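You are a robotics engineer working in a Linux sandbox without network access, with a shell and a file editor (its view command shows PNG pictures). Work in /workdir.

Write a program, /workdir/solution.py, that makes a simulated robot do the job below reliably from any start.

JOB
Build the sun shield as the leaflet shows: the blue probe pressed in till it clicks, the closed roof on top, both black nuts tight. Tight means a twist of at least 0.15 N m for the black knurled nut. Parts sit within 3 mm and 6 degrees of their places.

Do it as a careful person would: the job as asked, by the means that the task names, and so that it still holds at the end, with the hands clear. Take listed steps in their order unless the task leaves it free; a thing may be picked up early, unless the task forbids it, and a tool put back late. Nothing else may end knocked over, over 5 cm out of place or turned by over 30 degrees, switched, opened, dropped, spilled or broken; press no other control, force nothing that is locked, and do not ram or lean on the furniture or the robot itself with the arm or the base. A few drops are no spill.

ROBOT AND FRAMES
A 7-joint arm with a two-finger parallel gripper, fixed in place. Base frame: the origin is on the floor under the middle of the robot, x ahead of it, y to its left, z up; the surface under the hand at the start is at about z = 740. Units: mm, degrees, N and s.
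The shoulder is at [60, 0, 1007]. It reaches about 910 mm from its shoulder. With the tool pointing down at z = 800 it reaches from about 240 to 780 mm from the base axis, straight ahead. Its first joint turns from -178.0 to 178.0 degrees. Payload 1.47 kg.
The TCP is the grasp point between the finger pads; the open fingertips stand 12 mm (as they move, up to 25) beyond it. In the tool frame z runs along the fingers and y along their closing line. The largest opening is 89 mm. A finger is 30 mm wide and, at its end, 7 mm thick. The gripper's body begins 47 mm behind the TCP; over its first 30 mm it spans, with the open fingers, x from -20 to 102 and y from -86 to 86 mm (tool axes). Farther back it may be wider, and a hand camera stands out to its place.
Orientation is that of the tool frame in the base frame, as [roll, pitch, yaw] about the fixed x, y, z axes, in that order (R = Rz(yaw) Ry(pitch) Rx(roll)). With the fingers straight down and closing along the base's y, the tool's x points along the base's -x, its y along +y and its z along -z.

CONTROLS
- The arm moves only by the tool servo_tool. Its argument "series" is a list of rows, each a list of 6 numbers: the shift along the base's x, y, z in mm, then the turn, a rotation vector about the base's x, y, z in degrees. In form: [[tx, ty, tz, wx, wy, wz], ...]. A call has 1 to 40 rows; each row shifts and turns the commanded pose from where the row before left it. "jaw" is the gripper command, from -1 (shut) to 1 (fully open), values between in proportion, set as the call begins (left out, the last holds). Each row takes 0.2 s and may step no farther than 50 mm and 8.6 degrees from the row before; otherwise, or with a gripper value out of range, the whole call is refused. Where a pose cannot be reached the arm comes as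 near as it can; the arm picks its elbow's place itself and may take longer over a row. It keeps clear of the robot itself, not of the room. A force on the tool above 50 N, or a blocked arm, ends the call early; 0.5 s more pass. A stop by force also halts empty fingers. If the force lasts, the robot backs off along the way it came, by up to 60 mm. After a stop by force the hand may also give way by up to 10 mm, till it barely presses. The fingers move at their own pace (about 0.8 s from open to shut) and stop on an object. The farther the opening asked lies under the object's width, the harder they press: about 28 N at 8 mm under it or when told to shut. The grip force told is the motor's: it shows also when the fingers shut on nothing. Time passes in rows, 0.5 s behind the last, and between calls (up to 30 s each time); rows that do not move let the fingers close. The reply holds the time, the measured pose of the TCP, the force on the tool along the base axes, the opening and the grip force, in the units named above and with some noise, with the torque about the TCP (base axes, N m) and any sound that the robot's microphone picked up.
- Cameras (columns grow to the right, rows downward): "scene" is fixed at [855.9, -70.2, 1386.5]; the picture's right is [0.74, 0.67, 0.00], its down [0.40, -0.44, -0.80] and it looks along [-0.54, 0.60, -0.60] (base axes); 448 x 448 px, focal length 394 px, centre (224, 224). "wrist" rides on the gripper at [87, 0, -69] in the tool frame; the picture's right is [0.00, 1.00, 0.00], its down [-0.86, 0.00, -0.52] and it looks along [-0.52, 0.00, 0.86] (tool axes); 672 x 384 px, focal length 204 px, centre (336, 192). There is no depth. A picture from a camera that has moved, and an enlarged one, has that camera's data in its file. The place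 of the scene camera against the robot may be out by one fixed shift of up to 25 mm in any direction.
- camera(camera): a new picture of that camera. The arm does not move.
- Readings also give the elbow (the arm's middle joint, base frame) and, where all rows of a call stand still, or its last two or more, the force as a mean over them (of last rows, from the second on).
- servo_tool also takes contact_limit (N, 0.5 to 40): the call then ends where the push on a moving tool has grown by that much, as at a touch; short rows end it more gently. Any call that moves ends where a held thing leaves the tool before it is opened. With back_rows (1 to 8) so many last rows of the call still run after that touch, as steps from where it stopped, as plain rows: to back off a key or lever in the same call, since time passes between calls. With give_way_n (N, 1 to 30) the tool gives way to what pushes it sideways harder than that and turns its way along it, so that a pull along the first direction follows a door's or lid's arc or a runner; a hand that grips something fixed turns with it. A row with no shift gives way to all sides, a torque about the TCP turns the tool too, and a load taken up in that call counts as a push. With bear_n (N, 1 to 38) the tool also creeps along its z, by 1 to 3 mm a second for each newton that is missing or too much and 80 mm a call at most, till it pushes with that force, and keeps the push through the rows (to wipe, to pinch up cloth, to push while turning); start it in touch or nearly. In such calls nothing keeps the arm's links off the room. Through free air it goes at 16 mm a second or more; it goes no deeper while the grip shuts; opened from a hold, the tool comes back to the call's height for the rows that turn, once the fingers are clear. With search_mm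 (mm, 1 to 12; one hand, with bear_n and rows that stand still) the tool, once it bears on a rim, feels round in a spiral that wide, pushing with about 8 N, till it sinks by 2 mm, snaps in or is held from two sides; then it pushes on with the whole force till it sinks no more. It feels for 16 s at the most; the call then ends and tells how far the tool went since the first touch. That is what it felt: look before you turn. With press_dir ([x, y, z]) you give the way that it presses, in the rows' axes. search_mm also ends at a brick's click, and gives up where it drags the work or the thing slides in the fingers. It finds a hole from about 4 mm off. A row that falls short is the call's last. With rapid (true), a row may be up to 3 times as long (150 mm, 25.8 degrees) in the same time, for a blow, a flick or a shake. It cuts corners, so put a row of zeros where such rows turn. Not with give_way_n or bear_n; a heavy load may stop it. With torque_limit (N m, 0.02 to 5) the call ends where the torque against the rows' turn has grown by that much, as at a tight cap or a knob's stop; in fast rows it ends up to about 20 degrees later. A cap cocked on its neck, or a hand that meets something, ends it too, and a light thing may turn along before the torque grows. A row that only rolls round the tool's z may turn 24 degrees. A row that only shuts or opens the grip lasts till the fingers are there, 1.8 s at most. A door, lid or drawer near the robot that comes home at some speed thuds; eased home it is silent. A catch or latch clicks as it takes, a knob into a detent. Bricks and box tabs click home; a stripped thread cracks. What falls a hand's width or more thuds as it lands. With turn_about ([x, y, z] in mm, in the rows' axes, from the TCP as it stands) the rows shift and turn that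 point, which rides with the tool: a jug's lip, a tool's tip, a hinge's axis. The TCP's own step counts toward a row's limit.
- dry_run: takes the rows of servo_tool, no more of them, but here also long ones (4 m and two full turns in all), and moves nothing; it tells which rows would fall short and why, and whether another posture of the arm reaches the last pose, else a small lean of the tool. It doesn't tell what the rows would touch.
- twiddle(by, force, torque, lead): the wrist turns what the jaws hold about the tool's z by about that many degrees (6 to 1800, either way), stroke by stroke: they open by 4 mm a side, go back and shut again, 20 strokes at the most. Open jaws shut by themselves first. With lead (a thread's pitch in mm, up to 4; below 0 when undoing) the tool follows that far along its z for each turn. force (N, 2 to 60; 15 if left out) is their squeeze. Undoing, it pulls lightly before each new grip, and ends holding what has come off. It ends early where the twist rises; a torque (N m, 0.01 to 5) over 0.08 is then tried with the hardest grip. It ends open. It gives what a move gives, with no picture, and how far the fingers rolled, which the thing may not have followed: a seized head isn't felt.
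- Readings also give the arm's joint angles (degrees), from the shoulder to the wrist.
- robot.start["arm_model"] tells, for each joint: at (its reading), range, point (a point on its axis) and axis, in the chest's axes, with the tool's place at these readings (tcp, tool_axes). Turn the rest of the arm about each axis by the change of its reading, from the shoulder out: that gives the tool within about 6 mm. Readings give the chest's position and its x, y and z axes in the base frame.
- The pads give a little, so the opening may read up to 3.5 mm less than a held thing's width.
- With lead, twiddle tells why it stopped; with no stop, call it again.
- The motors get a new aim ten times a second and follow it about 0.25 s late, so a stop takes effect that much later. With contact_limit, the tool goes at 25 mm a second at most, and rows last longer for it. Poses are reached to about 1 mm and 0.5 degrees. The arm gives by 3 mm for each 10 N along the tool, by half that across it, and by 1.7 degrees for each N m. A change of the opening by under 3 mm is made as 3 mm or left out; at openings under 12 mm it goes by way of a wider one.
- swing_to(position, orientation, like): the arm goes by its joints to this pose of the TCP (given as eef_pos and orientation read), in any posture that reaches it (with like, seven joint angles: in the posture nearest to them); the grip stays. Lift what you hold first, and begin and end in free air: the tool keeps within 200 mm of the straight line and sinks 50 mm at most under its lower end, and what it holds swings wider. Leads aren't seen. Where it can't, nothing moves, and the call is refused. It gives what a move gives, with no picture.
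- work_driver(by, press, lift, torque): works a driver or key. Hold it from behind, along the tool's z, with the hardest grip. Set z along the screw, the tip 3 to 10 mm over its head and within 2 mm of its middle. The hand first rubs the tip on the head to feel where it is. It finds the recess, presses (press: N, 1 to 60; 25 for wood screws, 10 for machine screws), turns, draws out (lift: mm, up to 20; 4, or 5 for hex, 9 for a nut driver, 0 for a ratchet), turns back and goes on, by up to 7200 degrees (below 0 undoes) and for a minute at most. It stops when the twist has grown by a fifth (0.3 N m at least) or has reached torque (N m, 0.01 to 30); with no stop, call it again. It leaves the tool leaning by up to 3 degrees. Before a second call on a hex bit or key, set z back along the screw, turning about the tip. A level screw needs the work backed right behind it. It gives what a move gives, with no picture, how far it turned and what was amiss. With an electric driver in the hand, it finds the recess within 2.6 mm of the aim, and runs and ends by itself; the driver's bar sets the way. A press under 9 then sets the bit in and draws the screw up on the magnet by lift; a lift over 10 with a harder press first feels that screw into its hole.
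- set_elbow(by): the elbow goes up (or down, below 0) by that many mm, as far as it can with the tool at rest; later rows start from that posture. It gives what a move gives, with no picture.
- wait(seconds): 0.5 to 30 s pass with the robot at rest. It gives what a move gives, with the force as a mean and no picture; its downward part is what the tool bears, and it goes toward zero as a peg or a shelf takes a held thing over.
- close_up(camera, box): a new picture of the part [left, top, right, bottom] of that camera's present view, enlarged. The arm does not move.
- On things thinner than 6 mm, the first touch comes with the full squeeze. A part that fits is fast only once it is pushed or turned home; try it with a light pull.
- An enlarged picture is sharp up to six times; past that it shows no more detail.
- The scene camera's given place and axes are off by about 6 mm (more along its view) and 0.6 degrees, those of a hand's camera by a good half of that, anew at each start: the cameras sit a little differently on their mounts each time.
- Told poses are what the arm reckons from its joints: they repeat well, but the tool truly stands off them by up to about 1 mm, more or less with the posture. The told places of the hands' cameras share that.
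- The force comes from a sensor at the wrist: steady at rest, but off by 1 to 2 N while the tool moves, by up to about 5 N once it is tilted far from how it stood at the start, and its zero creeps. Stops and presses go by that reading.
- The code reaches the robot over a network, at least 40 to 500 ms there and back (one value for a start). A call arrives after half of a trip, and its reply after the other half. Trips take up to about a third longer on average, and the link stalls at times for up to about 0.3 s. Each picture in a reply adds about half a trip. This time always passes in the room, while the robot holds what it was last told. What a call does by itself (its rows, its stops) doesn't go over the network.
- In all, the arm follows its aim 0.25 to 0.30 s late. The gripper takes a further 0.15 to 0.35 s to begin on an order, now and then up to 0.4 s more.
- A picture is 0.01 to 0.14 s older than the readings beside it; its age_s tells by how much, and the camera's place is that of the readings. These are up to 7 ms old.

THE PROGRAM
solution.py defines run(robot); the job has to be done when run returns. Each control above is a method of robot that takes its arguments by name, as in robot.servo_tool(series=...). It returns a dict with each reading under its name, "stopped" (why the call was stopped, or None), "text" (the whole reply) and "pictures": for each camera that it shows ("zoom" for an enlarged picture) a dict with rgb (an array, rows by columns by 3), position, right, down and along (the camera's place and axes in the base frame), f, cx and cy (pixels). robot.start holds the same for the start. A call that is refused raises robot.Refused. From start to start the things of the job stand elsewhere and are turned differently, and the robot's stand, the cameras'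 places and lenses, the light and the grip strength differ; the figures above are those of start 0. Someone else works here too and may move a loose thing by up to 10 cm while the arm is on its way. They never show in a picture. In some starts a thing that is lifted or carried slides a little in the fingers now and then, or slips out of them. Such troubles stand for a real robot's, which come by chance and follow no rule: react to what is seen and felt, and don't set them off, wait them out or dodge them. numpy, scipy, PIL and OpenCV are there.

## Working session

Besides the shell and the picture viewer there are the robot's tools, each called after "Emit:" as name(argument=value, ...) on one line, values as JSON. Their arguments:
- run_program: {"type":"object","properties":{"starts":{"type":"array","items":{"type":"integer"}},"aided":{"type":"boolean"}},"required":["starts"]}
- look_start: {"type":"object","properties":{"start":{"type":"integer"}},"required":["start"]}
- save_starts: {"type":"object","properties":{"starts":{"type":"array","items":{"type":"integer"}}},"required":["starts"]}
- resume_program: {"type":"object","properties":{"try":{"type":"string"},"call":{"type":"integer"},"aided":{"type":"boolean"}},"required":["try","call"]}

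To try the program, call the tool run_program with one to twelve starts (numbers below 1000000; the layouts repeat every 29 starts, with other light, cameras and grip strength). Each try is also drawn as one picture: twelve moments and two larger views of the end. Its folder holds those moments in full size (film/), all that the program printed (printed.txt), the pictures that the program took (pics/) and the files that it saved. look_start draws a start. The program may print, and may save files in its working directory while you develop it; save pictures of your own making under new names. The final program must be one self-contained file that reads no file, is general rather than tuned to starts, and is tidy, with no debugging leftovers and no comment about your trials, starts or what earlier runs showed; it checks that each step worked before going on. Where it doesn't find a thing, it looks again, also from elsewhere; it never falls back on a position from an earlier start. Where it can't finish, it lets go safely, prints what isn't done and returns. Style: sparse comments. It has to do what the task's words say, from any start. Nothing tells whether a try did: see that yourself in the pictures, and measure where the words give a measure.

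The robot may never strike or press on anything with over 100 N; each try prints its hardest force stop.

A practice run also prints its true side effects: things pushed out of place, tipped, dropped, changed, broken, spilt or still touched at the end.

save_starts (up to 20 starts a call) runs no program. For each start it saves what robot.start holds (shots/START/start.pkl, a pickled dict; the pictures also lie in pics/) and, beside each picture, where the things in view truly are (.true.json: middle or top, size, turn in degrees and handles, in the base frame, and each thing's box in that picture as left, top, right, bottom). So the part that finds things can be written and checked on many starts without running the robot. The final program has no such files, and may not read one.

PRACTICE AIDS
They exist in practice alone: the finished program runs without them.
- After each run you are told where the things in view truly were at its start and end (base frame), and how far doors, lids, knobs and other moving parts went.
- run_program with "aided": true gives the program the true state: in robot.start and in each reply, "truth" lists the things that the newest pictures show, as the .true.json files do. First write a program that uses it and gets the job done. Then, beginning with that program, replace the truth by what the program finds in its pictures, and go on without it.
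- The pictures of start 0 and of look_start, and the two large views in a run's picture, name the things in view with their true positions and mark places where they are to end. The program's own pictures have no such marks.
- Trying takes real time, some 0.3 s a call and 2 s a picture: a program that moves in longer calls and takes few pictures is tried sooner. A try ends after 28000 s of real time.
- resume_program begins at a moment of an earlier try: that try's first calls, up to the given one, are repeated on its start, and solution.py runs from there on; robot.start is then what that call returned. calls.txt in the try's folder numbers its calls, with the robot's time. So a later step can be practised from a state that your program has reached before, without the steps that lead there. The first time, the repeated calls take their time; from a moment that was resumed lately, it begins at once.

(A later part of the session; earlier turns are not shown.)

View /workdir/pics/a.png

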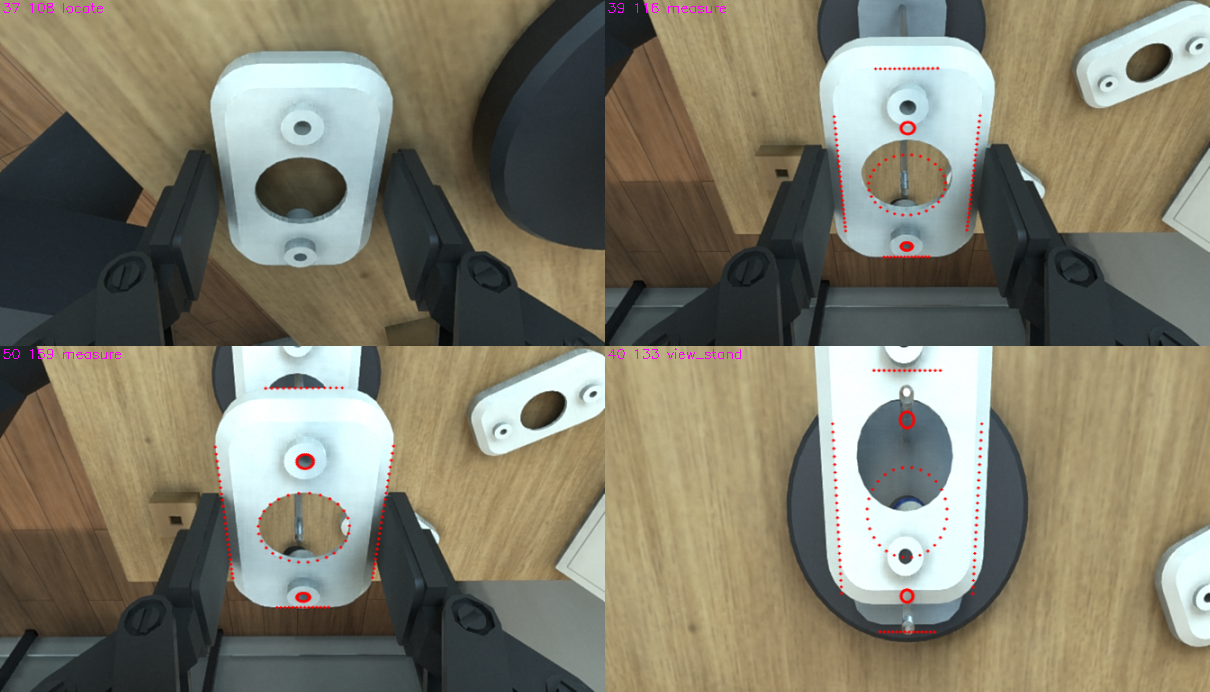

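```bash
cd /workdir && wc -l src/*.py && cat src/10_head.py src/20_view.py src/30_fit.py
```

```text
  102 src/10_head.py
  172 src/20_view.py
  172 src/30_fit.py
  202 src/40_arm.py
   58 src/45_grip.py
  197 src/50_bench.py
  125 src/60_hand.py
  223 src/70_job.py
 1251 total
"""Builds the sun shield: probe, three louvre rings, roof and two nuts."""
from collections import namedtuple
from functools import cached_property
from itertools import islice

import cv2
import numpy as np
from scipy.ndimage import gaussian_filter1d, map_coordinates
from scipy.optimize import least_squares
from scipy.spatial.transform import Rotation

X, Y, Z = np.eye(3)

# Part dimensions in mm; heights are above the bench.
BASE_R, BASE_H = 58.0, 14.0
PLATE_H, SOCKET_H, ROD_H = 46.0, 57.0, 130.0
ROD_X = 30.0
SHELL_H = 18.0
NUT_R, NUT_H = 12.6, 14.0
PROBE_R, PLUG_END, CAP_END = 7.5, 20.0, 27.0
PROBE_HOME = SOCKET_H + 10.5
ROOF_TOP = PLATE_H + 4 * SHELL_H
PITCH, TORQUE, PUSH = 0.7, 0.22, 30.0

SAFE_H, HOVER, SPARE = 205.0, 45.0, 9.0
TILTS = (0, 12, -12, 22, 32)
ATTEMPTS = 8
# Shifts along and across the line of the rods, and turns, to try when a part does not go in.
SEARCH = [(0, 0, 0), (0, 0, 0), (0, 1.1, 0), (0, -1.1, 0), (1.1, 0, 0), (-1.1, 0, 0), (0, 0, 1.2), (0, 0, -1.2),
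          (1.4, 1.4, 0), (-1.4, -1.4, 0), (1.4, -1.4, 0), (-1.4, 1.4, 0)]


class Retry(Exception):
    """This attempt at a step failed, and the step may be tried again."""


class GiveUp(Exception):
    """The job cannot be finished."""


def unit(v):
    return v / np.linalg.norm(v, axis=-1, keepdims=True)


def wrap(a):
    return (a + 180) % 360 - 180


def bearing(v):
    return np.degrees(np.arctan2(v[1], v[0]))


def heading(a):
    return np.array([np.cos(np.radians(a)), np.sin(np.radians(a)), 0.0])


def rot(w):
    return Rotation.from_rotvec(w, degrees=True).as_matrix()


def rotvec(R):
    return Rotation.from_matrix(R).as_rotvec(degrees=True)


def attitude(head, tilt=0.0):
    """Fingers down, camera towards `head`; a positive tilt swings the fingers that way too."""
    return Rotation.from_euler('ZYX', [head, -tilt, 180], degrees=True).as_matrix()


def tip_reach(opening):
    """How far the fingertips stand beyond the TCP; they swing on 55 mm links."""
    return np.sqrt(55.0 ** 2 - (opening / 2 - 9.0) ** 2) - 30.05


class Pose:
    def __init__(self, p, R=np.eye(3)):
        self.p, self.R = np.array(p, float), R

    def __call__(self, points):
        return np.asarray(points, float) @ self.R.T + self.p

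    def __matmul__(self, other):
        return Pose(self(other.p), self.R @ other.R)

    def inv(self):
        return Pose(-self.p @ self.R, self.R.T)

    def shifted(self, d):
        return Pose(self.p + d, self.R)

    def nudged(self, x):
        return self @ Pose(x[:3], rot(x[3:]))

    @property
    def yaw(self):
        return bearing(self.R[:, 0])


def flat(p, yaw):
    return Pose(p, rot(yaw * Z))


class View:
    """A picture, its camera's pose, and colour maps that tell the parts from the wood."""

    def __init__(self, picture, cam):
        self.cam, self.f = cam, picture['f']
        self.centre = np.array([picture['cx'], picture['cy']]) - 0.5
        self.rgb = picture['rgb'].astype(np.float32)
        r, g, b = np.moveaxis(self.rgb, 2, 0)
        self.channels = {'light': b, 'dark': -r, 'blue': b - r, 'grey': 2 * (b - g)}

    def pixels(self, points, cam=None):
        cam = cam or self.cam
        d = (points - cam.p) @ cam.R
        return self.centre + self.f * d[..., :2] / np.maximum(d[..., 2:], 1.0)

    def inside(self, q, margin=3):
        h, w = self.rgb.shape[:2]
        return (q[..., 0] > margin) & (q[..., 0] < w - 1 - margin) & (q[..., 1] > margin) & (q[..., 1] < h - 1 - margin)

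    def sample(self, image, points):
        q = self.pixels(points).astype(np.float32)
        return cv2.remap(image, q[..., 0], q[..., 1], cv2.INTER_LINEAR)

    @cached_property
    def classes(self):
        """Maps stacked in the order of WOOD, WHITE, DARK, BLUE (soft masks), REDNESS and SHADE."""
        r, g, b = np.moveaxis(cv2.GaussianBlur(self.rgb, (0, 0), 0.7) + 6, 2, 0)
        yellow, red = np.log(g / b), np.log(r / g)
        bench = (yellow > 0.12) & (red < 0.17) & (g > 70)
        tone, level = (np.median(yellow[bench]), np.median(g[bench])) if bench.mean() > 0.01 else (0.22, 160)

        def ramp(v, lo, hi):
            return np.clip((v - lo) / (hi - lo), 0, 1)

        wood = ramp(yellow, tone - 0.17, tone - 0.09)
        blue = ramp(np.log(b / r), 0.45, 0.7) * ramp(-yellow, 0.2, 0.35)
        white = (1 - wood) * ramp(b / min(level, 215), 0.7, 0.95) * (1 - blue)
        dark = (1 - wood) * ramp(g / level, 0.85, 0.65) * ramp(red, 0.35, 0.2) * (1 - blue)
        return np.dstack([wood, white, dark, blue, red, np.log(g / level)]).astype(np.float32)


WOOD, WHITE, DARK, BLUE, REDNESS, SHADE = range(6)


class TopMap:
    """A view's colour classes, projected on the level plane through `centre`."""

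    def __init__(self, view, centre, radius, cell=1.5):
        self.centre, self.cell = np.array(centre, float), cell
        axis = np.arange(-radius, radius + cell / 2, cell)
        self.points = np.dstack([*np.meshgrid(axis, axis), np.zeros((len(axis),) * 2)]) + self.centre
        self.seen = view.inside(view.pixels(self.points), 0)
        self.maps = view.sample(view.classes, self.points) * self.seen[..., None]

    def mean(self, layer, region, size, yaw=0):
        """Mean of a class over region(x, y), for the region laid at every cell."""
        axis = np.arange(-int(size / self.cell), int(size / self.cell) + 1) * self.cell
        x, y = np.meshgrid(axis, axis)
        c, s, _ = heading(yaw)
        kernel = region(c * x + s * y, c * y - s * x).astype(np.float32)
        return cv2.filter2D(self.maps[..., layer], -1, kernel / kernel.sum(), borderType=cv2.BORDER_CONSTANT)

    def band(self, layer, inner, outer):
        return self.mean(layer, lambda x, y: (np.hypot(x, y) >= inner) & (np.hypot(x, y) <= outer), outer)

    def peaks(self, score, floor, apart):
        score = score.copy()
        while score.max() > floor:
            cell = np.unravel_index(score.argmax(), score.shape)
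            yield cell, self.points[cell], score[cell]
            score[np.linalg.norm(self.points - self.points[cell], axis=2) < apart] = -1


def box_distance(x, y, a, b, r):
    """Signed distance from a rectangle of half sides a, b with corners of radius r."""
    u, v = np.abs(x) - a + r, np.abs(y) - b + r
    return np.hypot(np.maximum(u, 0), np.maximum(v, 0)) + np.minimum(np.maximum(u, v), 0) - r


Part = namedtuple('Part', 'kind pose score')


def spot_stands(view, centre, radius):
    top = TopMap(view, centre + BASE_H * Z, radius, 3.0)
    score = np.minimum(top.band(DARK, 35, 55) + 0.25, top.band(WOOD, 63, 74) + 0.1) - top.band(WOOD, 0, 52)
    for _, p, s in top.peaks(score, 0.75, 100):
        plate = TopMap(view, p + (PLATE_H - BASE_H) * Z, 60)
        middle = (len(plate.points) // 2,) * 2
        fits = {yaw: plate.mean(DARK, lambda x, y: abs(box_distance(x, y, 43, 25, 12) - 6) < 4, 55, yaw)[middle]
                - plate.mean(DARK, lambda x, y: abs(box_distance(x, y, 43, 25, 12) + 6) < 4, 55, yaw)[middle]
                for yaw in range(-90, 90, 5)}
        yield Part('stand', flat(p - BASE_H * Z, max(fits, key=fits.get)), s)


def spot_shells(view, centre, radius):
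    top = TopMap(view, centre + 10 * Z, radius, 2.0)

    def body(x, y):
        return (box_distance(x, y, 46, 28, 14) < -2) & (np.hypot(x, y) > 19)

    def border(x, y):
        return abs(box_distance(x, y, 46, 28, 14) - 6) < 3

    yaws = np.arange(-90, 90, 5)
    scores = np.array([top.mean(WHITE, body, 56, a) - top.mean(WHITE, border, 64, a) for a in yaws])
    closed = top.band(WHITE, 0, 9)
    for cell, p, s in top.peaks(scores.max(0), 0.72, 50):
        yaw = yaws[scores[(slice(None), *cell)].argmax()]
        yield Part('roof' if closed[cell] > 0.6 else 'ring', flat(p - 10 * Z, yaw), s)


def spot_nuts(view, centre, radius):
    top = TopMap(view, centre + 9 * Z, radius, 1.0)
    score = top.band(DARK, 3, 11) - top.band(DARK, 16, 21) - 2 * top.band(BLUE, 0, 21)
    score[top.band(WOOD, 16, 24) < 0.35] = 0
    for _, p, s in top.peaks(score, 0.64, 20):
        yield Part('nut', flat(p - 9 * Z, 0), s)


def spot_probes(view, centre, radius):
    """The probe's frame lies in the middle of its blue body, with z towards the grey cap."""
    top = TopMap(view, centre + PROBE_R * Z, radius, 1.0)
    score = top.band(BLUE, 0, 8) - 2 * top.band(BLUE, 17, 26)
    score[top.band(WOOD, 14, 30) < 0.3] = 0
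    for _, p, s in top.peaks(score, 0.45, 30):
        near = TopMap(view, p, 36, 1.0)
        middle = (len(near.points) // 2,) * 2
        fits = {yaw: 1.5 * near.mean(BLUE, lambda x, y: (abs(x) < 10) & (abs(y) < 7), 14, yaw)[middle]
                - near.mean(WOOD, lambda x, y: (abs(x - 18) < 6) & (abs(y) < 5), 26, yaw)[middle]
                + near.mean(WOOD, lambda x, y: (abs(x + 17) < 5) & (abs(y) < 7), 26, yaw)[middle] / 2
                for yaw in range(-180, 180, 6)}
        yield Part('probe', Pose(p, rot(max(fits, key=fits.get) * Z) @ rot(90 * Y)), s)


class Ground(TopMap):
    """What is bare bench round a place, and what stands on it."""

    def __init__(self, view, centre, radius):
        super().__init__(view, centre + 13 * Z, radius, 2.0)
        wood, redness = self.maps[..., WOOD] > 0.5, self.band(REDNESS, 0, 2)
        tone = np.percentile(redness[wood], 15) if wood.any() else 0
        sure = (wood & (redness < tone + 0.07) & (self.band(SHADE, 0, 4) > -0.3)).astype(np.uint8)
        sure = cv2.morphologyEx(sure, cv2.MORPH_OPEN, np.ones((7, 7)))
        top = np.zeros_like(sure)
        patches = [c for c in cv2.findContours(sure, cv2.RETR_EXTERNAL, cv2.CHAIN_APPROX_SIMPLE)[0]
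                   if cv2.contourArea(c) > 0.02 * sure.size]
        if patches:
            cv2.fillConvexPoly(top, cv2.convexHull(np.vstack(patches)), 1)
        bare = top & (wood & (redness < tone + 0.13) & ~self.wooden_blocks())
        self.clutter = cv2.erode(top, np.ones((5, 5))) & (1 - bare)
        self.room = self.cell * cv2.distanceTransform(np.pad(bare, 1), cv2.DIST_L2, 5)[1:-1, 1:-1]
        self.inland = self.cell * cv2.distanceTransform(1 - bare, cv2.DIST_L2, 5)

    def wooden_blocks(self):
        """The probe holder has the bench's colour, and gives itself away by its dark hole."""
        blocks = np.zeros(self.seen.shape, bool)
        score = (self.band(SHADE, 8, 15) - self.band(SHADE, 0, 3)) * (self.band(WOOD, 0, 17) > 0.9)
        for cell, p, _ in self.peaks(score, 0.3, 30):
            contrast = {yaw: (self.mean(SHADE, lambda x, y: abs(box_distance(x, y, 20, 20, 0) + 2.5) < 2, 36, yaw)
                              - self.mean(SHADE, lambda x, y: abs(box_distance(x, y, 20, 20, 0) - 2.5) < 2, 36, yaw))[cell]
                        for yaw in range(0, 90, 6)}
            local = flat(p, max(contrast, key=contrast.get)).inv()(self.points)
            blocks |= box_distance(local[..., 0], local[..., 1], 21, 21, 0) < 0
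        return blocks

    def at(self, image, points):
        """A map's values under some points."""
        cells = np.rint((points[:, :2] - self.points[0, 0, :2]) / self.cell).astype(int)
        column, row = np.clip(cells, 0, len(image) - 1).T
        return image[row, column]


# A shape maps the camera's place, in the part's frame, to the edges that show from there.
# Across an edge, its channel falls in the direction of the normal.
Edge = namedtuple('Edge', 'points tangents normals channel')


def circle(radius, z, count=40, x=0.0):
    a = (np.arange(count) + 0.5) * 2 * np.pi / count
    normals = np.c_[np.cos(a), np.sin(a), 0 * a]
    return radius * normals + [x, 0, z], np.cross(Z, normals), normals


def line(start, end, normal, count):
    start, end = np.array(start, float), np.array(end, float)
    return np.linspace(start, end, count), np.tile(unit(end - start), (count, 1)), np.tile(normal, (count, 1))


def sides(a, b, corner, z):
    """The straight parts of a rounded rectangle."""
    lines = [line([corner - a, s * b, z], [a - corner, s * b, z], s * Y, 24) for s in (1, -1)]
    lines += [line([s * a, corner - b, z], [s * a, b - corner, z], s * X, 14) for s in (1, -1)]
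    return [np.vstack(column) for column in zip(*lines)]


def rim(curve, upper, lower, eye, channel):
    """Where a curve is outline; the faces that meet in it slope up by `upper` and `lower` degrees."""
    points, tangents, out = curve
    a, b = (out * np.cos(np.radians(s)) + Z * np.sin(np.radians(s)) for s in (upper, lower))
    keep = (np.sum((eye - points) * a, 1) > 0) != (np.sum((eye - points) * b, 1) > 0)
    return Edge(points[keep], tangents[keep], (a + b)[keep], channel)


def flanks(radius, low, high, eye, channel, count=14):
    spread = np.degrees(np.arccos(min(1.0, radius / max(np.hypot(eye[0], eye[1]), 1e-6))))
    normals = [heading(bearing(eye) + s * spread) for s in (1, -1)]
    return [Edge(*line(radius * n + low * Z, radius * n + high * Z, n, count), channel) for n in normals]


def bore(radius, z, x=0.0):
    points, tangents, out = circle(radius, z, 28, x)
    return Edge(points, tangents, -out, 'light')


def base_shape(eye):
    return [rim(circle(BASE_R - 0.15, BASE_H, 120), 50, 0, eye, 'dark')]


def covered_base_shape(top):
    """The base's rim, but for what a stack of height `top` hides."""
    def shape(eye):
        edge, = base_shape(eye)
        x, y, _ = (edge.points + (eye - edge.points) * (top - 9 - BASE_H) / (eye[2] - BASE_H)).T
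        keep = box_distance(x, y, 46, 28, 14) > 1.5
        return [Edge(edge.points[keep], edge.tangents[keep], edge.normals[keep], edge.channel)]

    return shape


def plate_shape(eye):
    return base_shape(eye) + [rim(sides(43.1, 25.1, 15, PLATE_H), 90, 0, eye, 'light')]


def stand_shape(eye):
    return plate_shape(eye) + [rim(circle(8.95, SOCKET_H), 90, 0, eye, 'dark'),
                               rim(circle(8.95, PLATE_H), 0, -90, eye, 'dark')]


def finger_shape(opening):
    tip, half = tip_reach(opening), opening / 2
    edges = [line([14, s * (half + 2.5), tip - 0.9], [14, s * (half + 5), tip - 0.9], Z, 12) for s in (1, -1)]
    edges += [line([15, s * (half + 7.3), tip - 8], [15, s * (half + 7.3), tip - 4], s * Y, 12) for s in (1, -1)]
    return lambda eye: [Edge(*e, 'dark') for e in edges]


def roof_shape(eye):
    return [rim(sides(46.05, 28, 16, 9), 50, 0, eye, 'light'), rim(sides(41.4, 23.4, 13, 14), 90, 50, eye, 'light'),
            rim(sides(46.05, 28, 16, 0), 0, -90, eye, 'grey'), bore(2.43, SHELL_H, ROD_X), bore(2.43, SHELL_H, -ROD_X)]


def ring_shape(eye):
    return roof_shape(eye) + [bore(15.7, 14)]


def nut_shape(eye):
    return [rim(circle(NUT_R, NUT_H, 60), 90, 0, eye, 'dark'), rim(circle(NUT_R, 4.2, 60), 0, -90, eye, 'dark'),
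            bore(2.27, NUT_H), *flanks(NUT_R, 6, 12, eye, 'dark', 6)]


def probe_shape(eye):
    edges = flanks(PROBE_R - 0.05, -9, 9, eye, 'blue') + flanks(6.05, 14, 22, eye, 'grey', 10)
    edges += [rim(circle(PROBE_R, -10), 0, -90, eye, 'blue'), rim(circle(3.8, CAP_END), 90, 30, eye, 'grey'),
              rim(circle(6.05, 23.6), 30, 0, eye, 'grey')]
    return edges


def held_probe_shape(eye):
    """Between the dark pads, only the cap and the two ends of the blue body show."""
    points, tangents, out = circle(6.05, 11)
    near = out @ eye > 0.3 * np.hypot(eye[0], eye[1])
    return [*flanks(6.05, 14, 22, eye, 'light', 10), rim(circle(3.8, CAP_END), 90, 30, eye, 'light'),
            rim(circle(6.05, 23.6), 30, 0, eye, 'light'), rim(circle(PROBE_R, -10), 0, -90, eye, 'blue'),
            Edge(points[near], tangents[near], 0 * out[near] + Z, 'blue')]


def trace_edge(view, cam, pose, edge, reach):
    """Finds an edge within `reach` mm; gives model points, found pixels and normals in mm per pixel."""
    points = pose(edge.points)
    at = view.pixels(points, cam)
    along = view.pixels(pose(edge.points + 0.01 * edge.tangents), cam) - at + 1e-9
    along = unit(along)
    across = np.c_[along[:, 1], -along[:, 0]]
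    across *= np.sign(np.sum((view.pixels(pose(edge.points + 0.01 * edge.normals), cam) - at) * across, 1))[:, None]
    scale = view.f / np.maximum((points - cam.p) @ cam.R[:, 2], 20)
    span = max(3, int(reach * np.median(scale)))
    steps = np.arange(-span - 2, span + 2.1, 0.5)
    profile = 0
    for offset in (-1.5, 0, 1.5):
        q = (at + offset * along)[:, None] + steps[:, None] * across[:, None]
        profile = profile + map_coordinates(view.channels[edge.channel], [q[..., 1], q[..., 0]],
                                            order=1, mode='nearest') / 3
    fall = -2 * gaussian_filter1d(profile, 2.0, axis=1, order=1, mode='nearest')
    i = np.argmax((fall * np.exp(-0.5 * (steps / span) ** 2))[:, 4:-4], 1) + 4
    row = np.arange(len(at))
    for _ in range(2):
        i = np.clip(i + (fall[row, i + 1] > fall[row, i]) - (fall[row, i - 1] > fall[row, i]), 2, len(steps) - 3)
    before, peak, after = fall[row, i - 1], fall[row, i], fall[row, i + 1]
    found = at + (steps[i] + 0.25 * (before - after) / np.minimum(before - 2 * peak + after, -1e-6))[:, None] * across
    good = (peak > 2) & (peak >= before) & (peak >= after) & view.inside(found)
    return edge.points[good], found[good], (across / scale[:, None])[good]


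def adjust(scene, slack, reaches):
    """Fits the unknowns x of scene(x), a list of (view, camera, pose, shape), to the pictures' edges.

    `slack` is how far each unknown may be expected to stray. Gives x and the share of edges that match.
    """
    slack = np.array(slack, float)
    x = np.zeros(len(slack))
    for reach in reaches:
        traces, total = [], 0
        for view, cam, pose, shape in scene(x):
            edges = [e for e in shape(pose.inv()(cam.p)) if len(e.points)]
            total += sum(len(e.points) for e in edges)
            traces.append([np.vstack(c) for c in zip(*(trace_edge(view, cam, pose, e, reach) for e in edges))])

        def misses(x):
            return np.concatenate([np.sum((view.pixels(pose(points), cam) - found) * across, 1)
                                   for (view, cam, pose, _), (points, found, across) in zip(scene(x), traces)])

        soft = max(reach / 5, 0.15)

        def cost(x):
            miss = misses(x)
            return np.r_[np.sign(miss) * soft * np.sqrt(np.log1p((miss / soft) ** 2)), 0.5 * x / slack]

        x = least_squares(cost, x, x_scale=slack, max_nfev=15).x
    return x, np.sum(np.abs(misses(x)) < 0.45) / total


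def fit(view, shape, pose, slack, reaches=(5, 2.5, 1.2, 0.7)):
    x, match = adjust(lambda x: [(view, view.cam, pose.nudged(x), shape)], slack, reaches)
    return pose.nudged(x), match


def fit_lying(view, shape, pose):
    """Fits a part that lies on the bench: it can only shift and turn in that plane."""
    def moved(x):
        return Pose(pose.p + [x[0], x[1], 0], rot(x[2] * Z) @ pose.R)

    x, match = adjust(lambda x: [(view, view.cam, moved(x), shape)], [5, 5, 6], (6, 3, 1.5, 0.7))
    return moved(x), match
```

```bash
cd /workdir && cat src/40_arm.py src/45_grip.py
```

```text
class Arm:
    """Checked moves, with a model of the joints to choose postures."""

    def __init__(self, robot):
        self.robot = robot
        model = robot.start['arm_model']
        chest = np.array(robot.start['chest position'])
        self.zero = np.array(model['at'])
        self.low, self.high = (np.array(model['range']) + [6, -6]).T
        self.low[2:4], self.high[2] = (-40, 36), 40  # keeps the elbow up, and from locking straight
        self.points, self.axes = np.array(model['point']) + chest, unit(np.array(model['axis']))
        self.home = Pose(np.array(model['tcp']) + chest, Rotation.from_matrix(np.array(model['tool_axes']).T).as_matrix())
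        self.clicks = 0
        self.read(robot.start)
        self.aim, self.idle = self.tool, self.force

    def read(self, reply):
        self.reply = reply
        self.tool = Pose(reply['eef_pos'], Rotation.from_euler('xyz', reply['orientation'], degrees=True).as_matrix())
        self.force = np.array(reply.get('mean force', reply['ft_force']))
        self.width = reply['grip_width']
        self.clicks += any(line.startswith('heard') and ('snap' in line or 'click' in line)
                            for line in reply['text'].splitlines())
        if 'left the tool' in reply['text']:
            self.aim = self.tool
            raise Retry('it slipped out of the fingers')
        return reply

    def laden(self):
        return self.width > 5 and self.reply['finger_force'] > 8

    def forward(self, angles):
        chain, joints = Pose(np.zeros(3)), []
        for R, point in zip(rot(self.axes * (angles - self.zero)[:, None]), self.points):
            joints.append(chain(point))
            chain = chain @ Pose(point - R @ point, R)
        return chain @ self.home, np.array(joints)

    def side(self, p):
        return bearing(p - self.points[0])

    def posture(self, goal):
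        """Joint angles for a pose with the elbow up, or None if it is out of reach."""
        side = self.side(goal(-200 * Z))
        lean = np.degrees(np.arcsin(goal.R[:, 2] @ heading(side)))
        roll = wrap(side - bearing(goal.R[:, 1]) - 90)
        seed = [side, 20, 0, 100, 0, np.clip(60 - 2 * lean, -70, 110), np.clip(roll, -155, 155)]

        def error(angles):
            tool = self.forward(angles)[0]
            return np.r_[tool.p - goal.p, 3 * rotvec(tool.R @ goal.R.T), 0.02 * angles[2]]

        best = least_squares(error, seed, bounds=(self.low, self.high), max_nfev=50)
        return best.x if np.linalg.norm(best.fun[:6]) < 0.5 else None

    def swing(self, goal):
        """The quick way to a pose, by the joints; it also puts the arm back into a good posture."""
        orientation = Rotation.from_matrix(goal.R).as_euler('xyz', degrees=True)
        try:
            self.read(self.robot.swing_to(position=goal.p.tolist(), orientation=orientation.tolist(),
                                          like=self.posture(goal).tolist()))
        except self.robot.Refused:
            print('   refused',self.reply['joint angles'])
            return False
        return self.arrived(goal)

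    def glide(self, goal):
        """The gentle way to a pose, in a straight line; the wrist rolls the way that its range allows."""
        start = self.aim
        first, last = (Rotation.from_matrix(R).as_euler('ZYX', degrees=True) for R in (start.R, goal.R))
        turn = wrap(last - first)
        roll = self.reply['joint angles'][6] - turn[0] + wrap(self.side(goal.p) - self.side(start.p))
        turn[0] += 360 * np.round((roll - self.posture(goal)[6]) / 360)
        legs = int(np.abs(turn).max() / 100 + np.linalg.norm(goal.p - start.p) / 400) + 1
        return all(self.go(Pose(start.p + t * (goal.p - start.p),
                                Rotation.from_euler('ZYX', first + t * turn, degrees=True).as_matrix()), 12)
                   for t in np.arange(1, legs + 1) / legs)

    def arrived(self, goal):
        stopped = self.reply['stopped']
        self.aim = self.tool if stopped else goal
        return (not stopped and np.linalg.norm(self.tool.p - goal.p) < 6
                and np.linalg.norm(rotvec(self.tool.R @ goal.R.T)) < 3)

    def rows(self, goal, step):
        shift, turn = goal.p - self.aim.p, rotvec(goal.R @ self.aim.R.T)
        count = int(np.clip(np.ceil(max(np.linalg.norm(shift) / step, np.linalg.norm(turn) / 7)), 1, 40))
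        return [(np.r_[shift, turn] / count).tolist()] * count

    def go(self, goal, step=30):
        self.read(self.robot.servo_tool(series=self.rows(goal, step)))
        return self.arrived(goal)

    def move(self, goal, step=30):
        if not self.go(goal, step):
            raise Retry('a move fell short')

    def feel(self, goal, limit, step=5):
        """Moves until something is touched; tells whether the goal was reached freely."""
        start, way = self.aim.p, unit(goal.p - self.aim.p + 1e-9)
        self.read(self.robot.servo_tool(series=self.rows(goal, step), contact_limit=limit))
        if self.arrived(goal):
            return True
        if 'as much as was asked' in self.reply['text']:
            self.aim = Pose(start + way * ((self.tool.p - start) @ way), goal.R)
        return False

    def settle(self, goal):
        """Moves in free air and takes out what the joints' sticking leaves over."""
        self.move(goal, 10)
        for _ in range(3):
            miss = goal.p - self.tool.p
            if np.linalg.norm(miss[:2]) < 0.5 and abs(miss[2]) < 1:
                break
            self.aim = goal.shifted(-0.6 * miss)
            self.move(goal)

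    def lower(self, height, limit):
        """Goes down to `height` or on to something firm, and yields to what pushes from the side."""
        for _ in range(6):
            before = self.tool.p[2]
            if self.feel(Pose(np.r_[self.aim.p[:2], height], self.aim.R), limit, 3):
                return
            self.hold_still()
            side = np.r_[(self.force - self.idle)[:2], 0]
            if np.linalg.norm(side) > 1.2:
                self.move(self.aim.shifted(0.2 * side))
            elif before - self.tool.p[2] < 1:
                return

    def press(self, force, depth):
        """Pushes down by `depth`, or to `force` or a click. A load bends the arm sideways, so it is steered straight."""
        start, unloaded, tip = self.tool, self.aim, [0, 0, tip_reach(self.width)]
        drift, clicks = np.zeros(3), self.clicks
        for _ in range(24):
            load = self.force - self.idle
            if self.clicks > clicks or load[2] > force or start.p[2] - self.tool.p[2] > depth:
                break
            off = start(tip) - self.tool(tip)
            back = (off - np.clip(off, -0.5, 0.5) + 0.2 * load) * [1, 1, 0]
            drift = (drift + 0.3 * back) * (load[2] > 1.5)
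            turn = 0.7 * rotvec(start.R @ self.tool.R.T)
            row = np.r_[0.7 * back + drift - 2 * Z, turn]
            self.read(self.robot.servo_tool(series=[row.tolist()] + [[0.0] * 6] * 3))
            self.aim = Pose(self.aim.p + row[:3], rot(turn) @ self.aim.R)
            if self.reply['stopped']:
                self.aim = self.tool
                return
        if self.force[2] - self.idle[2] > 1.5:
            self.go(Pose(np.r_[unloaded.p[:2], self.tool.p[2]], unloaded.R), 8)

    def tare(self):
        self.hold_still()
        self.idle = self.force

    def hold_still(self, rows=3, **options):
        return self.read(self.robot.servo_tool(series=[[0.0] * 6] * rows, **options))

    def jaws(self, opening):
        self.hold_still(1, jaw=float(np.clip(opening / 44.5 - 1, -1, 1)))


class Eye:
    """The hand camera, with its true place on the tool."""

    def __init__(self, robot, arm):
        self.robot, self.arm = robot, arm
        picture = robot.start['pictures']['wrist']
        self.told_mount = arm.tool.inv() @ self.told(picture)
        self.mount = self.told_mount
        self.f, self.size = picture['f'], np.array(picture['rgb'].shape[1::-1])

    @staticmethod
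    def told(picture):
        axes = np.c_[picture['right'], picture['down'], picture['along']]
        return Pose(picture['position'], Rotation.from_matrix(axes).as_matrix())

    def view(self, picture):
        tool = self.told(picture) @ self.told_mount.inv()
        view = View(picture, tool @ self.mount)
        view.tool = tool
        return view

    def wide(self):
        return self.view(self.robot.camera(camera='wrist')['pictures']['wrist'])

    def close(self, centre, radius):
        """An enlarged picture of the ball round `centre`."""
        d = (self.arm.tool @ self.mount).inv()(centre)
        depth = max(d[2], 30)
        half = self.f * radius * np.hypot(depth, d[1]) / depth ** 2
        box = self.size * np.clip(2 * half / self.size[1], 1 / 6, 1)
        corner = np.clip(self.size / 2 + self.f * d[:2] / depth - box / 2, 0, self.size - box)
        reply = self.robot.close_up(camera='wrist', box=np.r_[corner, corner + box].tolist())
        return self.view(reply['pictures']['zoom'])

    def facing(self, target, R, distance, slant):
        """The tool pose that sees `target` on a ray `slant` degrees off the tool's z."""
        ray = np.array([-np.sin(np.radians(slant)), 0, np.cos(np.radians(slant))])
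        return Pose(target - R @ (self.mount.p + distance * ray), R)


# How to spot and fit each kind of part, its radius, and the half sizes of its footprint in its own frame.
Kind = namedtuple('Kind', 'spot shape radius footprint')
KINDS = {'ring': Kind(spot_shells, ring_shape, 54, [46, 28, np.inf]),
         'roof': Kind(spot_shells, roof_shape, 54, [46, 28, np.inf]),
         'nut': Kind(spot_nuts, nut_shape, 18, [NUT_R, NUT_R, np.inf]),
         'probe': Kind(spot_probes, probe_shape, 30, [np.inf, PROBE_R, CAP_END])}

# A grip that is not `ready` only serves to carry the part to a better place on the bench.
Grip = namedtuple('Grip', 'tool width ready cost')


def hand_points(opening):
    """Points that fill the fingers, linkage, body and camera, in the tool frame."""
    tip, half = tip_reach(opening), opening / 2
    boxes = [((-15, 15), (half, half + 7), (tip - 41, tip)),
             ((-9, 9), (half + 7, half + 14), (tip - 41, tip - 9)),
             ((-15, 15), (half, half + 19), (tip - 60, tip - 41)),
             ((-15, 15), (0, 56 + 0.35 * opening), (-70, -40)),
             ((-21, 29), (0, 52), (-80, -47)),
             ((-58, 40), (0, 52), (-140, -80)),
             ((40, 108), (0, 22), (-125, -66))]
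    grids = [np.meshgrid(*(np.linspace(a, b, int((b - a) / 8) + 2) for a, b in box)) for box in boxes]
    points = np.vstack([np.reshape(grid, (3, -1)).T for grid in grids])
    return np.vstack([points, points * [1, -1, 1]])


def pinch(point, floor, head, tilt, width, inset):
    """The tool pose that closes round `point`, the pads' lowest corner `inset` beside it and at height `floor`."""
    R, lean = attitude(head, tilt), np.sign(tilt)
    corner = np.r_[(point - lean * inset * heading(head))[:2], floor]
    return Pose(corner - R @ [-15 * lean, 0, tip_reach(width)], R)


def grips(kind, pose, bench):
    if kind == 'nut':
        for head in range(0, 360, 15):
            for tilt in TILTS:
                yield Grip(pinch(pose.p, bench + (2 if tilt else 4), head, tilt, 24, 5), 24, True, abs(tilt))
    elif kind == 'probe':
        cap = bearing(pose.R[:, 2])
        yield Grip(pinch(pose.p, bench + 1.5, cap, -28, 15, 13), 15, True, 0)
        for tilt in TILTS:
            for head in (cap, cap + 180):
                yield Grip(pinch(pose.p, bench + 1.5, head, tilt, 15, 5), 15, False, 20 + abs(tilt))
                yield Grip(pinch(pose(3.5 * Z), bench + 1.5, head + 90, tilt, 47, 4), 47, False, 35 + abs(tilt))
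    else:
        for head in (pose.yaw, pose.yaw + 180):
            # Off centre, so that the gripper's body fits between the rods.
            yield Grip(pinch(pose.p - 4.5 * heading(head), bench + 2, head, 0, 56, 0), 56, True, 0)
            for tilt in TILTS:
                for shift in (0, -18, 18):
                    tool = pinch(pose.p + shift * heading(head), bench + 1.5, head, tilt, 56, 4)
                    yield Grip(tool, 56, False, 20 + abs(tilt) + abs(shift) / 2)
                for turn in (0, 45, 90, 135):
                    for x in (ROD_X, -ROD_X):
                        yield Grip(pinch(pose(x * X), bench + 14.7, head + turn, tilt, 12, 2.5), 12, False, 60 + abs(tilt))
```

```bash
cd /workdir && cat src/50_bench.py src/60_hand.py
```

```text
class Bench:
    """Moves over the bench and finds things on it."""

    def __init__(self, robot):
        self.robot = robot
        self.arm = Arm(robot)
        self.eye = Eye(robot, self.arm)
        self.level = 740.0
        self.stand = None
        self.stacked = 0
        self.ground = None

    def note(self, *a):
        print(self.arm.reply['t'], *a)

    def point(self, p, height=0.0):
        return np.array([p[0], p[1], self.level + height])

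    def above(self, pose):
        """The pose lifted to the safe height, and drawn in as far as the arm's reach demands."""
        height = max(pose.p[2] - self.level, SAFE_H + 55 * (pose.R[2, 2] > -0.6))
        for pull in (0, 12, 24, 40):
            lifted = Pose(self.point(pose.p - pull * heading(self.arm.side(pose.p)), height), pose.R)
            if self.arm.posture(lifted) is not None:
                return lifted
        return None

    def rise(self):
        arm = self.arm
        for _ in range(3):
            top = self.above(arm.aim) or Pose(self.point(arm.aim.p, SAFE_H), arm.aim.R)
            if arm.tool.p[2] > top.p[2] - 8:
                return
            if np.linalg.norm((top.p - arm.aim.p)[:2]) > 1:
                arm.go(arm.aim.shifted(25 * Z))
            arm.go(top, 25)
        if arm.tool.p[2] < self.level + SAFE_H - 30:
            raise Retry('the hand cannot rise')

    def travel(self, goal):
        """Goes to a pose by way of the safe height, gently if a part is held, and comes down with care."""
        arm = self.arm
        self.rise()
        top = self.above(goal)
        if top is None:
            raise Retry('a place is out of reach')
        first, second = (arm.glide, arm.swing) if arm.laden() else (arm.swing, arm.glide)
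        if not (first(top) or second(top)):
            raise Retry('the arm was stopped on its way')
        if np.linalg.norm(top.p - goal.p) > 1 and not arm.feel(goal, 6):
            raise Retry('the hand met something on its way down')

    def clearance(self, points):
        """The least distance of some points from the stand and what has been built on it."""
        x, y, z = self.stand.inv()(points).T
        rod = np.hypot(np.abs(x) - ROD_X, y) - (NUT_R if self.stacked == 4 else 2)
        solids = [(np.hypot(x, y) - BASE_R, BASE_H + 2), (rod, ROD_H + 2 * (self.stacked == 4)),
                  (box_distance(x, y, 46, 28, 14), PLATE_H + self.stacked * SHELL_H),
                  (np.hypot(x, y) - 9, SOCKET_H + PLUG_END + CAP_END - 10)]
        return min(np.maximum(distance, z - top).min() for distance, top in solids)

    def workable(self, tool, hand):
        """Whether the hand can come down to a pose, clear of the stand and with its wrist bent."""
        if self.clearance(tool(hand)) < 6:
            return False
        hover = tool.shifted(HOVER * Z)
        postures = [self.arm.posture(tool), self.arm.posture(hover)]
        if any(angles is None or abs(angles[5]) < 15 for angles in postures):
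            return False
        top = self.above(hover)
        return top is not None and self.clearance(Pose((top.p + hover.p) / 2, tool.R)(hand)) > 6

    def look_down(self, p, distance):
        """Puts the camera over a place, or as near to that as the arm reaches."""
        for tilt in (16, 26, 36, 46):
            goal = self.eye.facing(self.point(p), attitude(self.arm.side(p), tilt), distance, 16)
            goal.p[2] = max(goal.p[2], self.level + SAFE_H)
            if self.arm.posture(goal) is not None:
                return self.travel(goal)
        raise Retry('a viewpoint is out of reach')

    def find_stand(self):
        side = self.arm.side(self.arm.tool.p)
        for offset in (0, -35, 35, -70, 70, 0):
            self.travel(Pose(self.point(450 * heading(side + offset), 360), attitude(side + offset, 15)))
            view = self.eye.wide()
            for guess in spot_stands(view, self.point(view.cam.p), 600):
                try:
                    if np.linalg.norm(guess.pose.p[:2]) < 800:
                        return self.calibrate(guess.pose.p)
                except Retry as trouble:
                    print(f'Looking for the stand: {trouble}.')
        raise GiveUp('the stand was not found')

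    def calibrate(self, place):
        """Finds the stand and the camera's true mounting together, from views all round."""
        arm, eye = self.arm, self.eye
        side = arm.side(place)
        self.travel(eye.facing(place, attitude(side), 300, 5))
        stand = next(spot_stands(eye.close(place, 130), place, 90), None)
        if stand is None:
            raise Retry('it is not where it seemed to be')
        stand = stand.pose
        out, left = heading(side), heading(side + 90)
        over = stand(SAFE_H * Z) - 40 * out
        views, fingers = [], []
        arm.jaws(20)
        for shift, turn, tilt in ((0, 0, 0), (-90 * left, 0, 0), (-40 * left, -90, 0), (70 * out, -125, 0),
                                  (70 * out, 125, 0), (40 * left, 90, 0), (90 * left, 0, 0), (-50 * out, 0, 20)):
            self.travel(Pose(over + shift, attitude(side + turn, tilt)))
            views.append(eye.close(stand(30 * Z), 62))
            if abs(turn) >= 90:
                view = eye.close(arm.tool([12, 0, 20]), 14)
                behind = view.sample(view.classes, view.tool([[[14, y, 32] for y in range(-24, 25, 4)]]))
                if behind[..., DARK].mean() < 0.1:
                    fingers.append((view, finger_shape(arm.width)))

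        def scene(x):
            mount, pose = eye.told_mount.nudged(x[:6]), stand.nudged(np.r_[x[6:9], 0, 0, x[9]])
            return ([(v, v.tool @ mount, pose, stand_shape) for v in views]
                    + [(v, v.tool @ mount, v.tool, shape) for v, shape in fingers])

        x, match = adjust(scene, [3, 3, 5, 0.2, 0.2, 0.2, 20, 20, 20, 10], (10, 7, 4, 2, 1.2, 0.8))
        self.note('calibrate', x, match, len(fingers))
        if match < 0.55:
            raise Retry('the views of it do not agree')
        eye.mount = eye.told_mount.nudged(x[:6])
        self.stand = stand.nudged(np.r_[x[6:9], 0, 0, x[9]])
        self.level = self.stand.p[2]
        self.note('stand', self.stand.p, self.stand.yaw)

    def shell_seat(self, index):
        return self.stand.shifted((PLATE_H + index * SHELL_H) * Z)

    def outline(self):
        return covered_base_shape(PLATE_H + self.stacked * SHELL_H) if self.stacked else plate_shape

    def check_stand(self):
        stand, match = fit_lying(self.eye.close(self.stand(30 * Z), 62), self.outline(), self.stand)
        self.note('check', self.stand.inv()(stand.p), match)
        if match < 0.2 or np.linalg.norm(stand.p - self.stand.p) > 3:
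            raise Retry('the stand has moved')

    def view_stand(self, head):
        self.travel(self.eye.facing(self.stand.p, attitude(head, 4), 300, 4))
        return self.eye.close(self.stand(60 * Z), 62)

    def track_stand(self, head):
        """The stand is loose, so it is measured again before each part goes on."""
        view = self.view_stand(head)
        for _ in range(2):
            stand, match = fit_lying(view, self.outline(), self.stand)
            if match > 0.4:
                break
            found = next(spot_stands(self.eye.wide(), self.stand.p, 200), None)
            if found is None:
                raise Retry('the stand is out of sight')
            self.stand = flat(found.pose.p, self.stand.yaw)
            view = self.view_stand(head)
        else:
            raise Retry('the stand cannot be made out')
        self.note('track', self.stand.inv()(stand.p), wrap(stand.yaw - self.stand.yaw), match)
        self.stand = flat(stand.p, self.stand.yaw if self.stacked else stand.yaw)
        if self.stacked:
            shell, match = fit_lying(view, roof_shape, self.shell_seat(self.stacked - 1))
            turn = wrap(shell.yaw - self.stand.yaw)
            self.note('   top', self.stand.inv()(shell.p), turn, match)
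            if match > 0.4:
                self.stand = flat(stand.p, shell.yaw - np.clip(turn, -0.6, 0.6))
        return view

    def search(self, kind):
        """Yields loose parts of a kind, each with a map of its neighbourhood, from one viewpoint after another."""
        out, left = heading(self.arm.side(self.stand.p)), heading(self.arm.side(self.stand.p) + 90)
        for shift in (0 * out, 130 * out, 220 * left, -140 * left, -110 * out, 400 * left - 100 * out):
            self.look_down(self.stand.p + shift, 420)
            view = self.eye.wide()
            self.ground = Ground(view, self.stand.p + shift, 420)
            parts = [p for p in KINDS[kind].spot(view, self.stand.p + shift, 420) if p.kind == kind]
            parts = [(np.linalg.norm((p.pose.p - self.stand.p)[:2]), p) for p in parts]
            for distance, part in sorted(parts, key=lambda entry: entry[0] + 2000 * max(0.85 - entry[1].score, 0)):
                on_bench = self.ground.at(self.ground.inland, part.pose.p[None])[0] < KINDS[kind].radius + 10
                if on_bench and distance > 50 and np.linalg.norm((part.pose.p - self.arm.points[0])[:2]) < 880:
                    self.look_down(part.pose.p, 295)
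                    part = self.locate(part, 0.55)
                    if part:
                        yield part, Ground(self.eye.wide(), self.point(part.pose.p), 150)

    def locate(self, part, floor):
        kind = KINDS[part.kind]
        pose, match = fit_lying(self.eye.close(part.pose(5 * Z), kind.radius + 8), kind.shape, part.pose)
        self.note('locate', part.kind, pose.p, pose.p - part.pose.p, match)
        if part.kind == 'nut':
            pose = Pose(pose.p, part.pose.R)
        return Part(part.kind, pose, match) if match > floor else None


class Hand:
    """Picks parts up, keeps track of how they sit in the fingers, and puts them down."""

    def __init__(self, bench):
        self.bench, self.arm, self.eye = bench, bench.arm, bench.eye
        self.note = bench.note
        self.part = self.grip = self.held = None
        self.failed = []

    def holding(self):
        return self.held is not None and self.arm.laden() and abs(self.arm.width - self.grip.width) < 4

    def fetch(self, kind):
        for _ in range(3):
            part, ground = next(self.bench.search(kind), (None, None))
            if part is None:
                raise GiveUp(f'no loose {kind} was found')
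            self.pick(part, self.choose_grip(part, ground))
            if self.grip.ready:
                return
            self.put_down()
        raise Retry(f'the {kind} could not be taken the right way')

    def choose_grip(self, part, ground):
        bench, options = self.bench, []
        for grip in grips(part.kind, part.pose, bench.level):
            hand = hand_points(grip.width + SPARE)
            points = grip.tool(hand)
            low = points[points[:, 2] < bench.level + 16]
            low = low[np.any(np.abs(part.pose.inv()(low)) > np.add(KINDS[part.kind].footprint, 5), axis=1)]
            crowding = min(ground.at(ground.clutter, low).sum(), 8)
            overhang = min(ground.at(ground.inland, grip.tool([[108, 0, -66]]))[0], 60)
            awkward = abs(wrap(grip.tool.yaw - self.arm.side(part.pose.p)))
            tried = sum(np.linalg.norm(grip.tool.p - t.p) < 8 and np.linalg.norm(rotvec(grip.tool.R @ t.R.T)) < 20
                        for t in self.failed)
            options.append((grip.cost + 12 * crowding + overhang / 10 + awkward / 45 + 25 * tried, grip, hand))
        for cost, grip, hand in sorted(options, key=lambda option: option[0]):
            if bench.workable(grip.tool, hand):
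                self.note('grip', part.kind, grip.width, grip.ready, grip.cost, round(cost, 1), grip.tool.yaw)
                return grip
        raise Retry(f'the {part.kind} lies out of reach')

    def pick(self, part, grip):
        arm, bench = self.arm, self.bench
        arm.jaws(grip.width + SPARE)
        self.failed.append(grip.tool)
        held = grip.tool.inv() @ part.pose
        bench.travel(grip.tool.shifted(HOVER * Z))
        for height in (20, 0, None):
            seen = bench.locate(part, 0.35)
            if seen is None or np.linalg.norm(seen.pose.p - part.pose.p) > 4:
                self.failed.pop()
                raise Retry(f'the {part.kind} has moved')
            if seen.score > 0.75:
                part, grip = seen, grip._replace(tool=seen.pose @ held.inv())
            if height is not None and not arm.feel(grip.tool.shifted(height * Z), 5, 4) and arm.tool.p[2] > grip.tool.p[2] + 1.5:
                raise Retry('the fingers met something')
        self.part, self.grip, self.held = part, grip, arm.tool.inv() @ part.pose
        arm.jaws(0)
        if not self.holding():
            self.release()
            raise Retry(f'the fingers missed the {part.kind}')
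        arm.move(arm.aim.shifted(25 * Z), 8)
        if not self.holding():
            raise Retry(f'the {part.kind} stayed on the bench')
        self.failed.pop()

    def measure(self):
        """Sees how the part sits in the fingers now."""
        name = self.part.kind
        if not self.holding():
            raise Retry(f'the {name} slipped out')
        view = self.eye.close((self.arm.tool @ self.held)(5 * Z), KINDS[name].radius + 6)
        shape = held_probe_shape if name == 'probe' else KINDS[name].shape

        def moved(x):
            return Pose(self.held.p + x[:3], rot(x[3:]) @ self.held.R)

        slack = [5, 0.5, 4, 0.5, 8, 0.3 if name in ('nut', 'probe') else 1]
        fits = [adjust(lambda x: [(view, view.cam, view.tool @ moved(x), shape)], slack, reaches)
                for reaches in ((3, 1.5, 0.7), (8, 4, 2, 1.2, 0.7))]
        x, match = fits[1] if fits[1][1] > fits[0][1] + 0.05 else fits[0]
        self.note('held', moved(x).p, x, match, fits[0][1], fits[1][1])
        if match < 0.4:
            raise Retry(f'the {name} sits badly in the fingers')
        if name == 'probe':
            # Seen nearly end on, its distance is too vague to trust a small change.
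            ray = unit(self.held.p - self.eye.mount.p)
            x[:3] -= np.clip(x[:3] @ ray, -1.5, 1.5) * ray
        self.held = moved(x)
        self.bench.robot.log[-1]['fit'] = (name, (view.tool @ self.held).p, (view.tool @ self.held).R)
        return view

    def release(self):
        if self.held is not None:
            self.held = None
            self.arm.jaws(max(self.arm.width, self.grip.width) + SPARE)

    def free_places(self):
        """Yields tool poses that put the held part on bare bench, where it can be taken for assembly."""
        bench, ground, part = self.bench, self.bench.ground, self.part
        hand = hand_points(self.grip.width + SPARE)
        radius = np.linalg.norm((ground.points - self.arm.points[0])[..., :2], axis=2)
        nearness = 2 - np.linalg.norm(ground.points - part.pose.p, axis=2) / 1000
        free = (ground.room > KINDS[part.kind].radius + 22) & (radius > 380) & (radius < 670)
        for _, place, _ in ground.peaks(nearness * free, 0, 30):
            for turn in (0, 45, -45, 90, -90, 135, -135, 180):
                carry = flat(place * [1, 1, 0], turn) @ Pose(part.pose.p * [-1, -1, 0])
                ready = (g for g in grips(part.kind, carry @ part.pose, bench.level) if g.ready)
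                if (bench.workable(carry @ self.grip.tool, hand)
                        and any(bench.workable(g.tool, hand_points(g.width + SPARE)) for g in ready)):
                    yield carry @ self.grip.tool
                    break

    def put_down(self):
        for tool in islice(self.free_places(), 4):
            self.bench.travel(tool.shifted(HOVER * Z))
            self.arm.feel(tool.shifted(-2 * Z), 4, 3)
            self.note('put down', tool.p, self.arm.tool.p - tool.p)
            if self.arm.tool.p[2] < tool.p[2] + 8:
                self.release()
                return self.bench.rise()
        raise GiveUp(f'there is no room to put the {self.part.kind} down')
```

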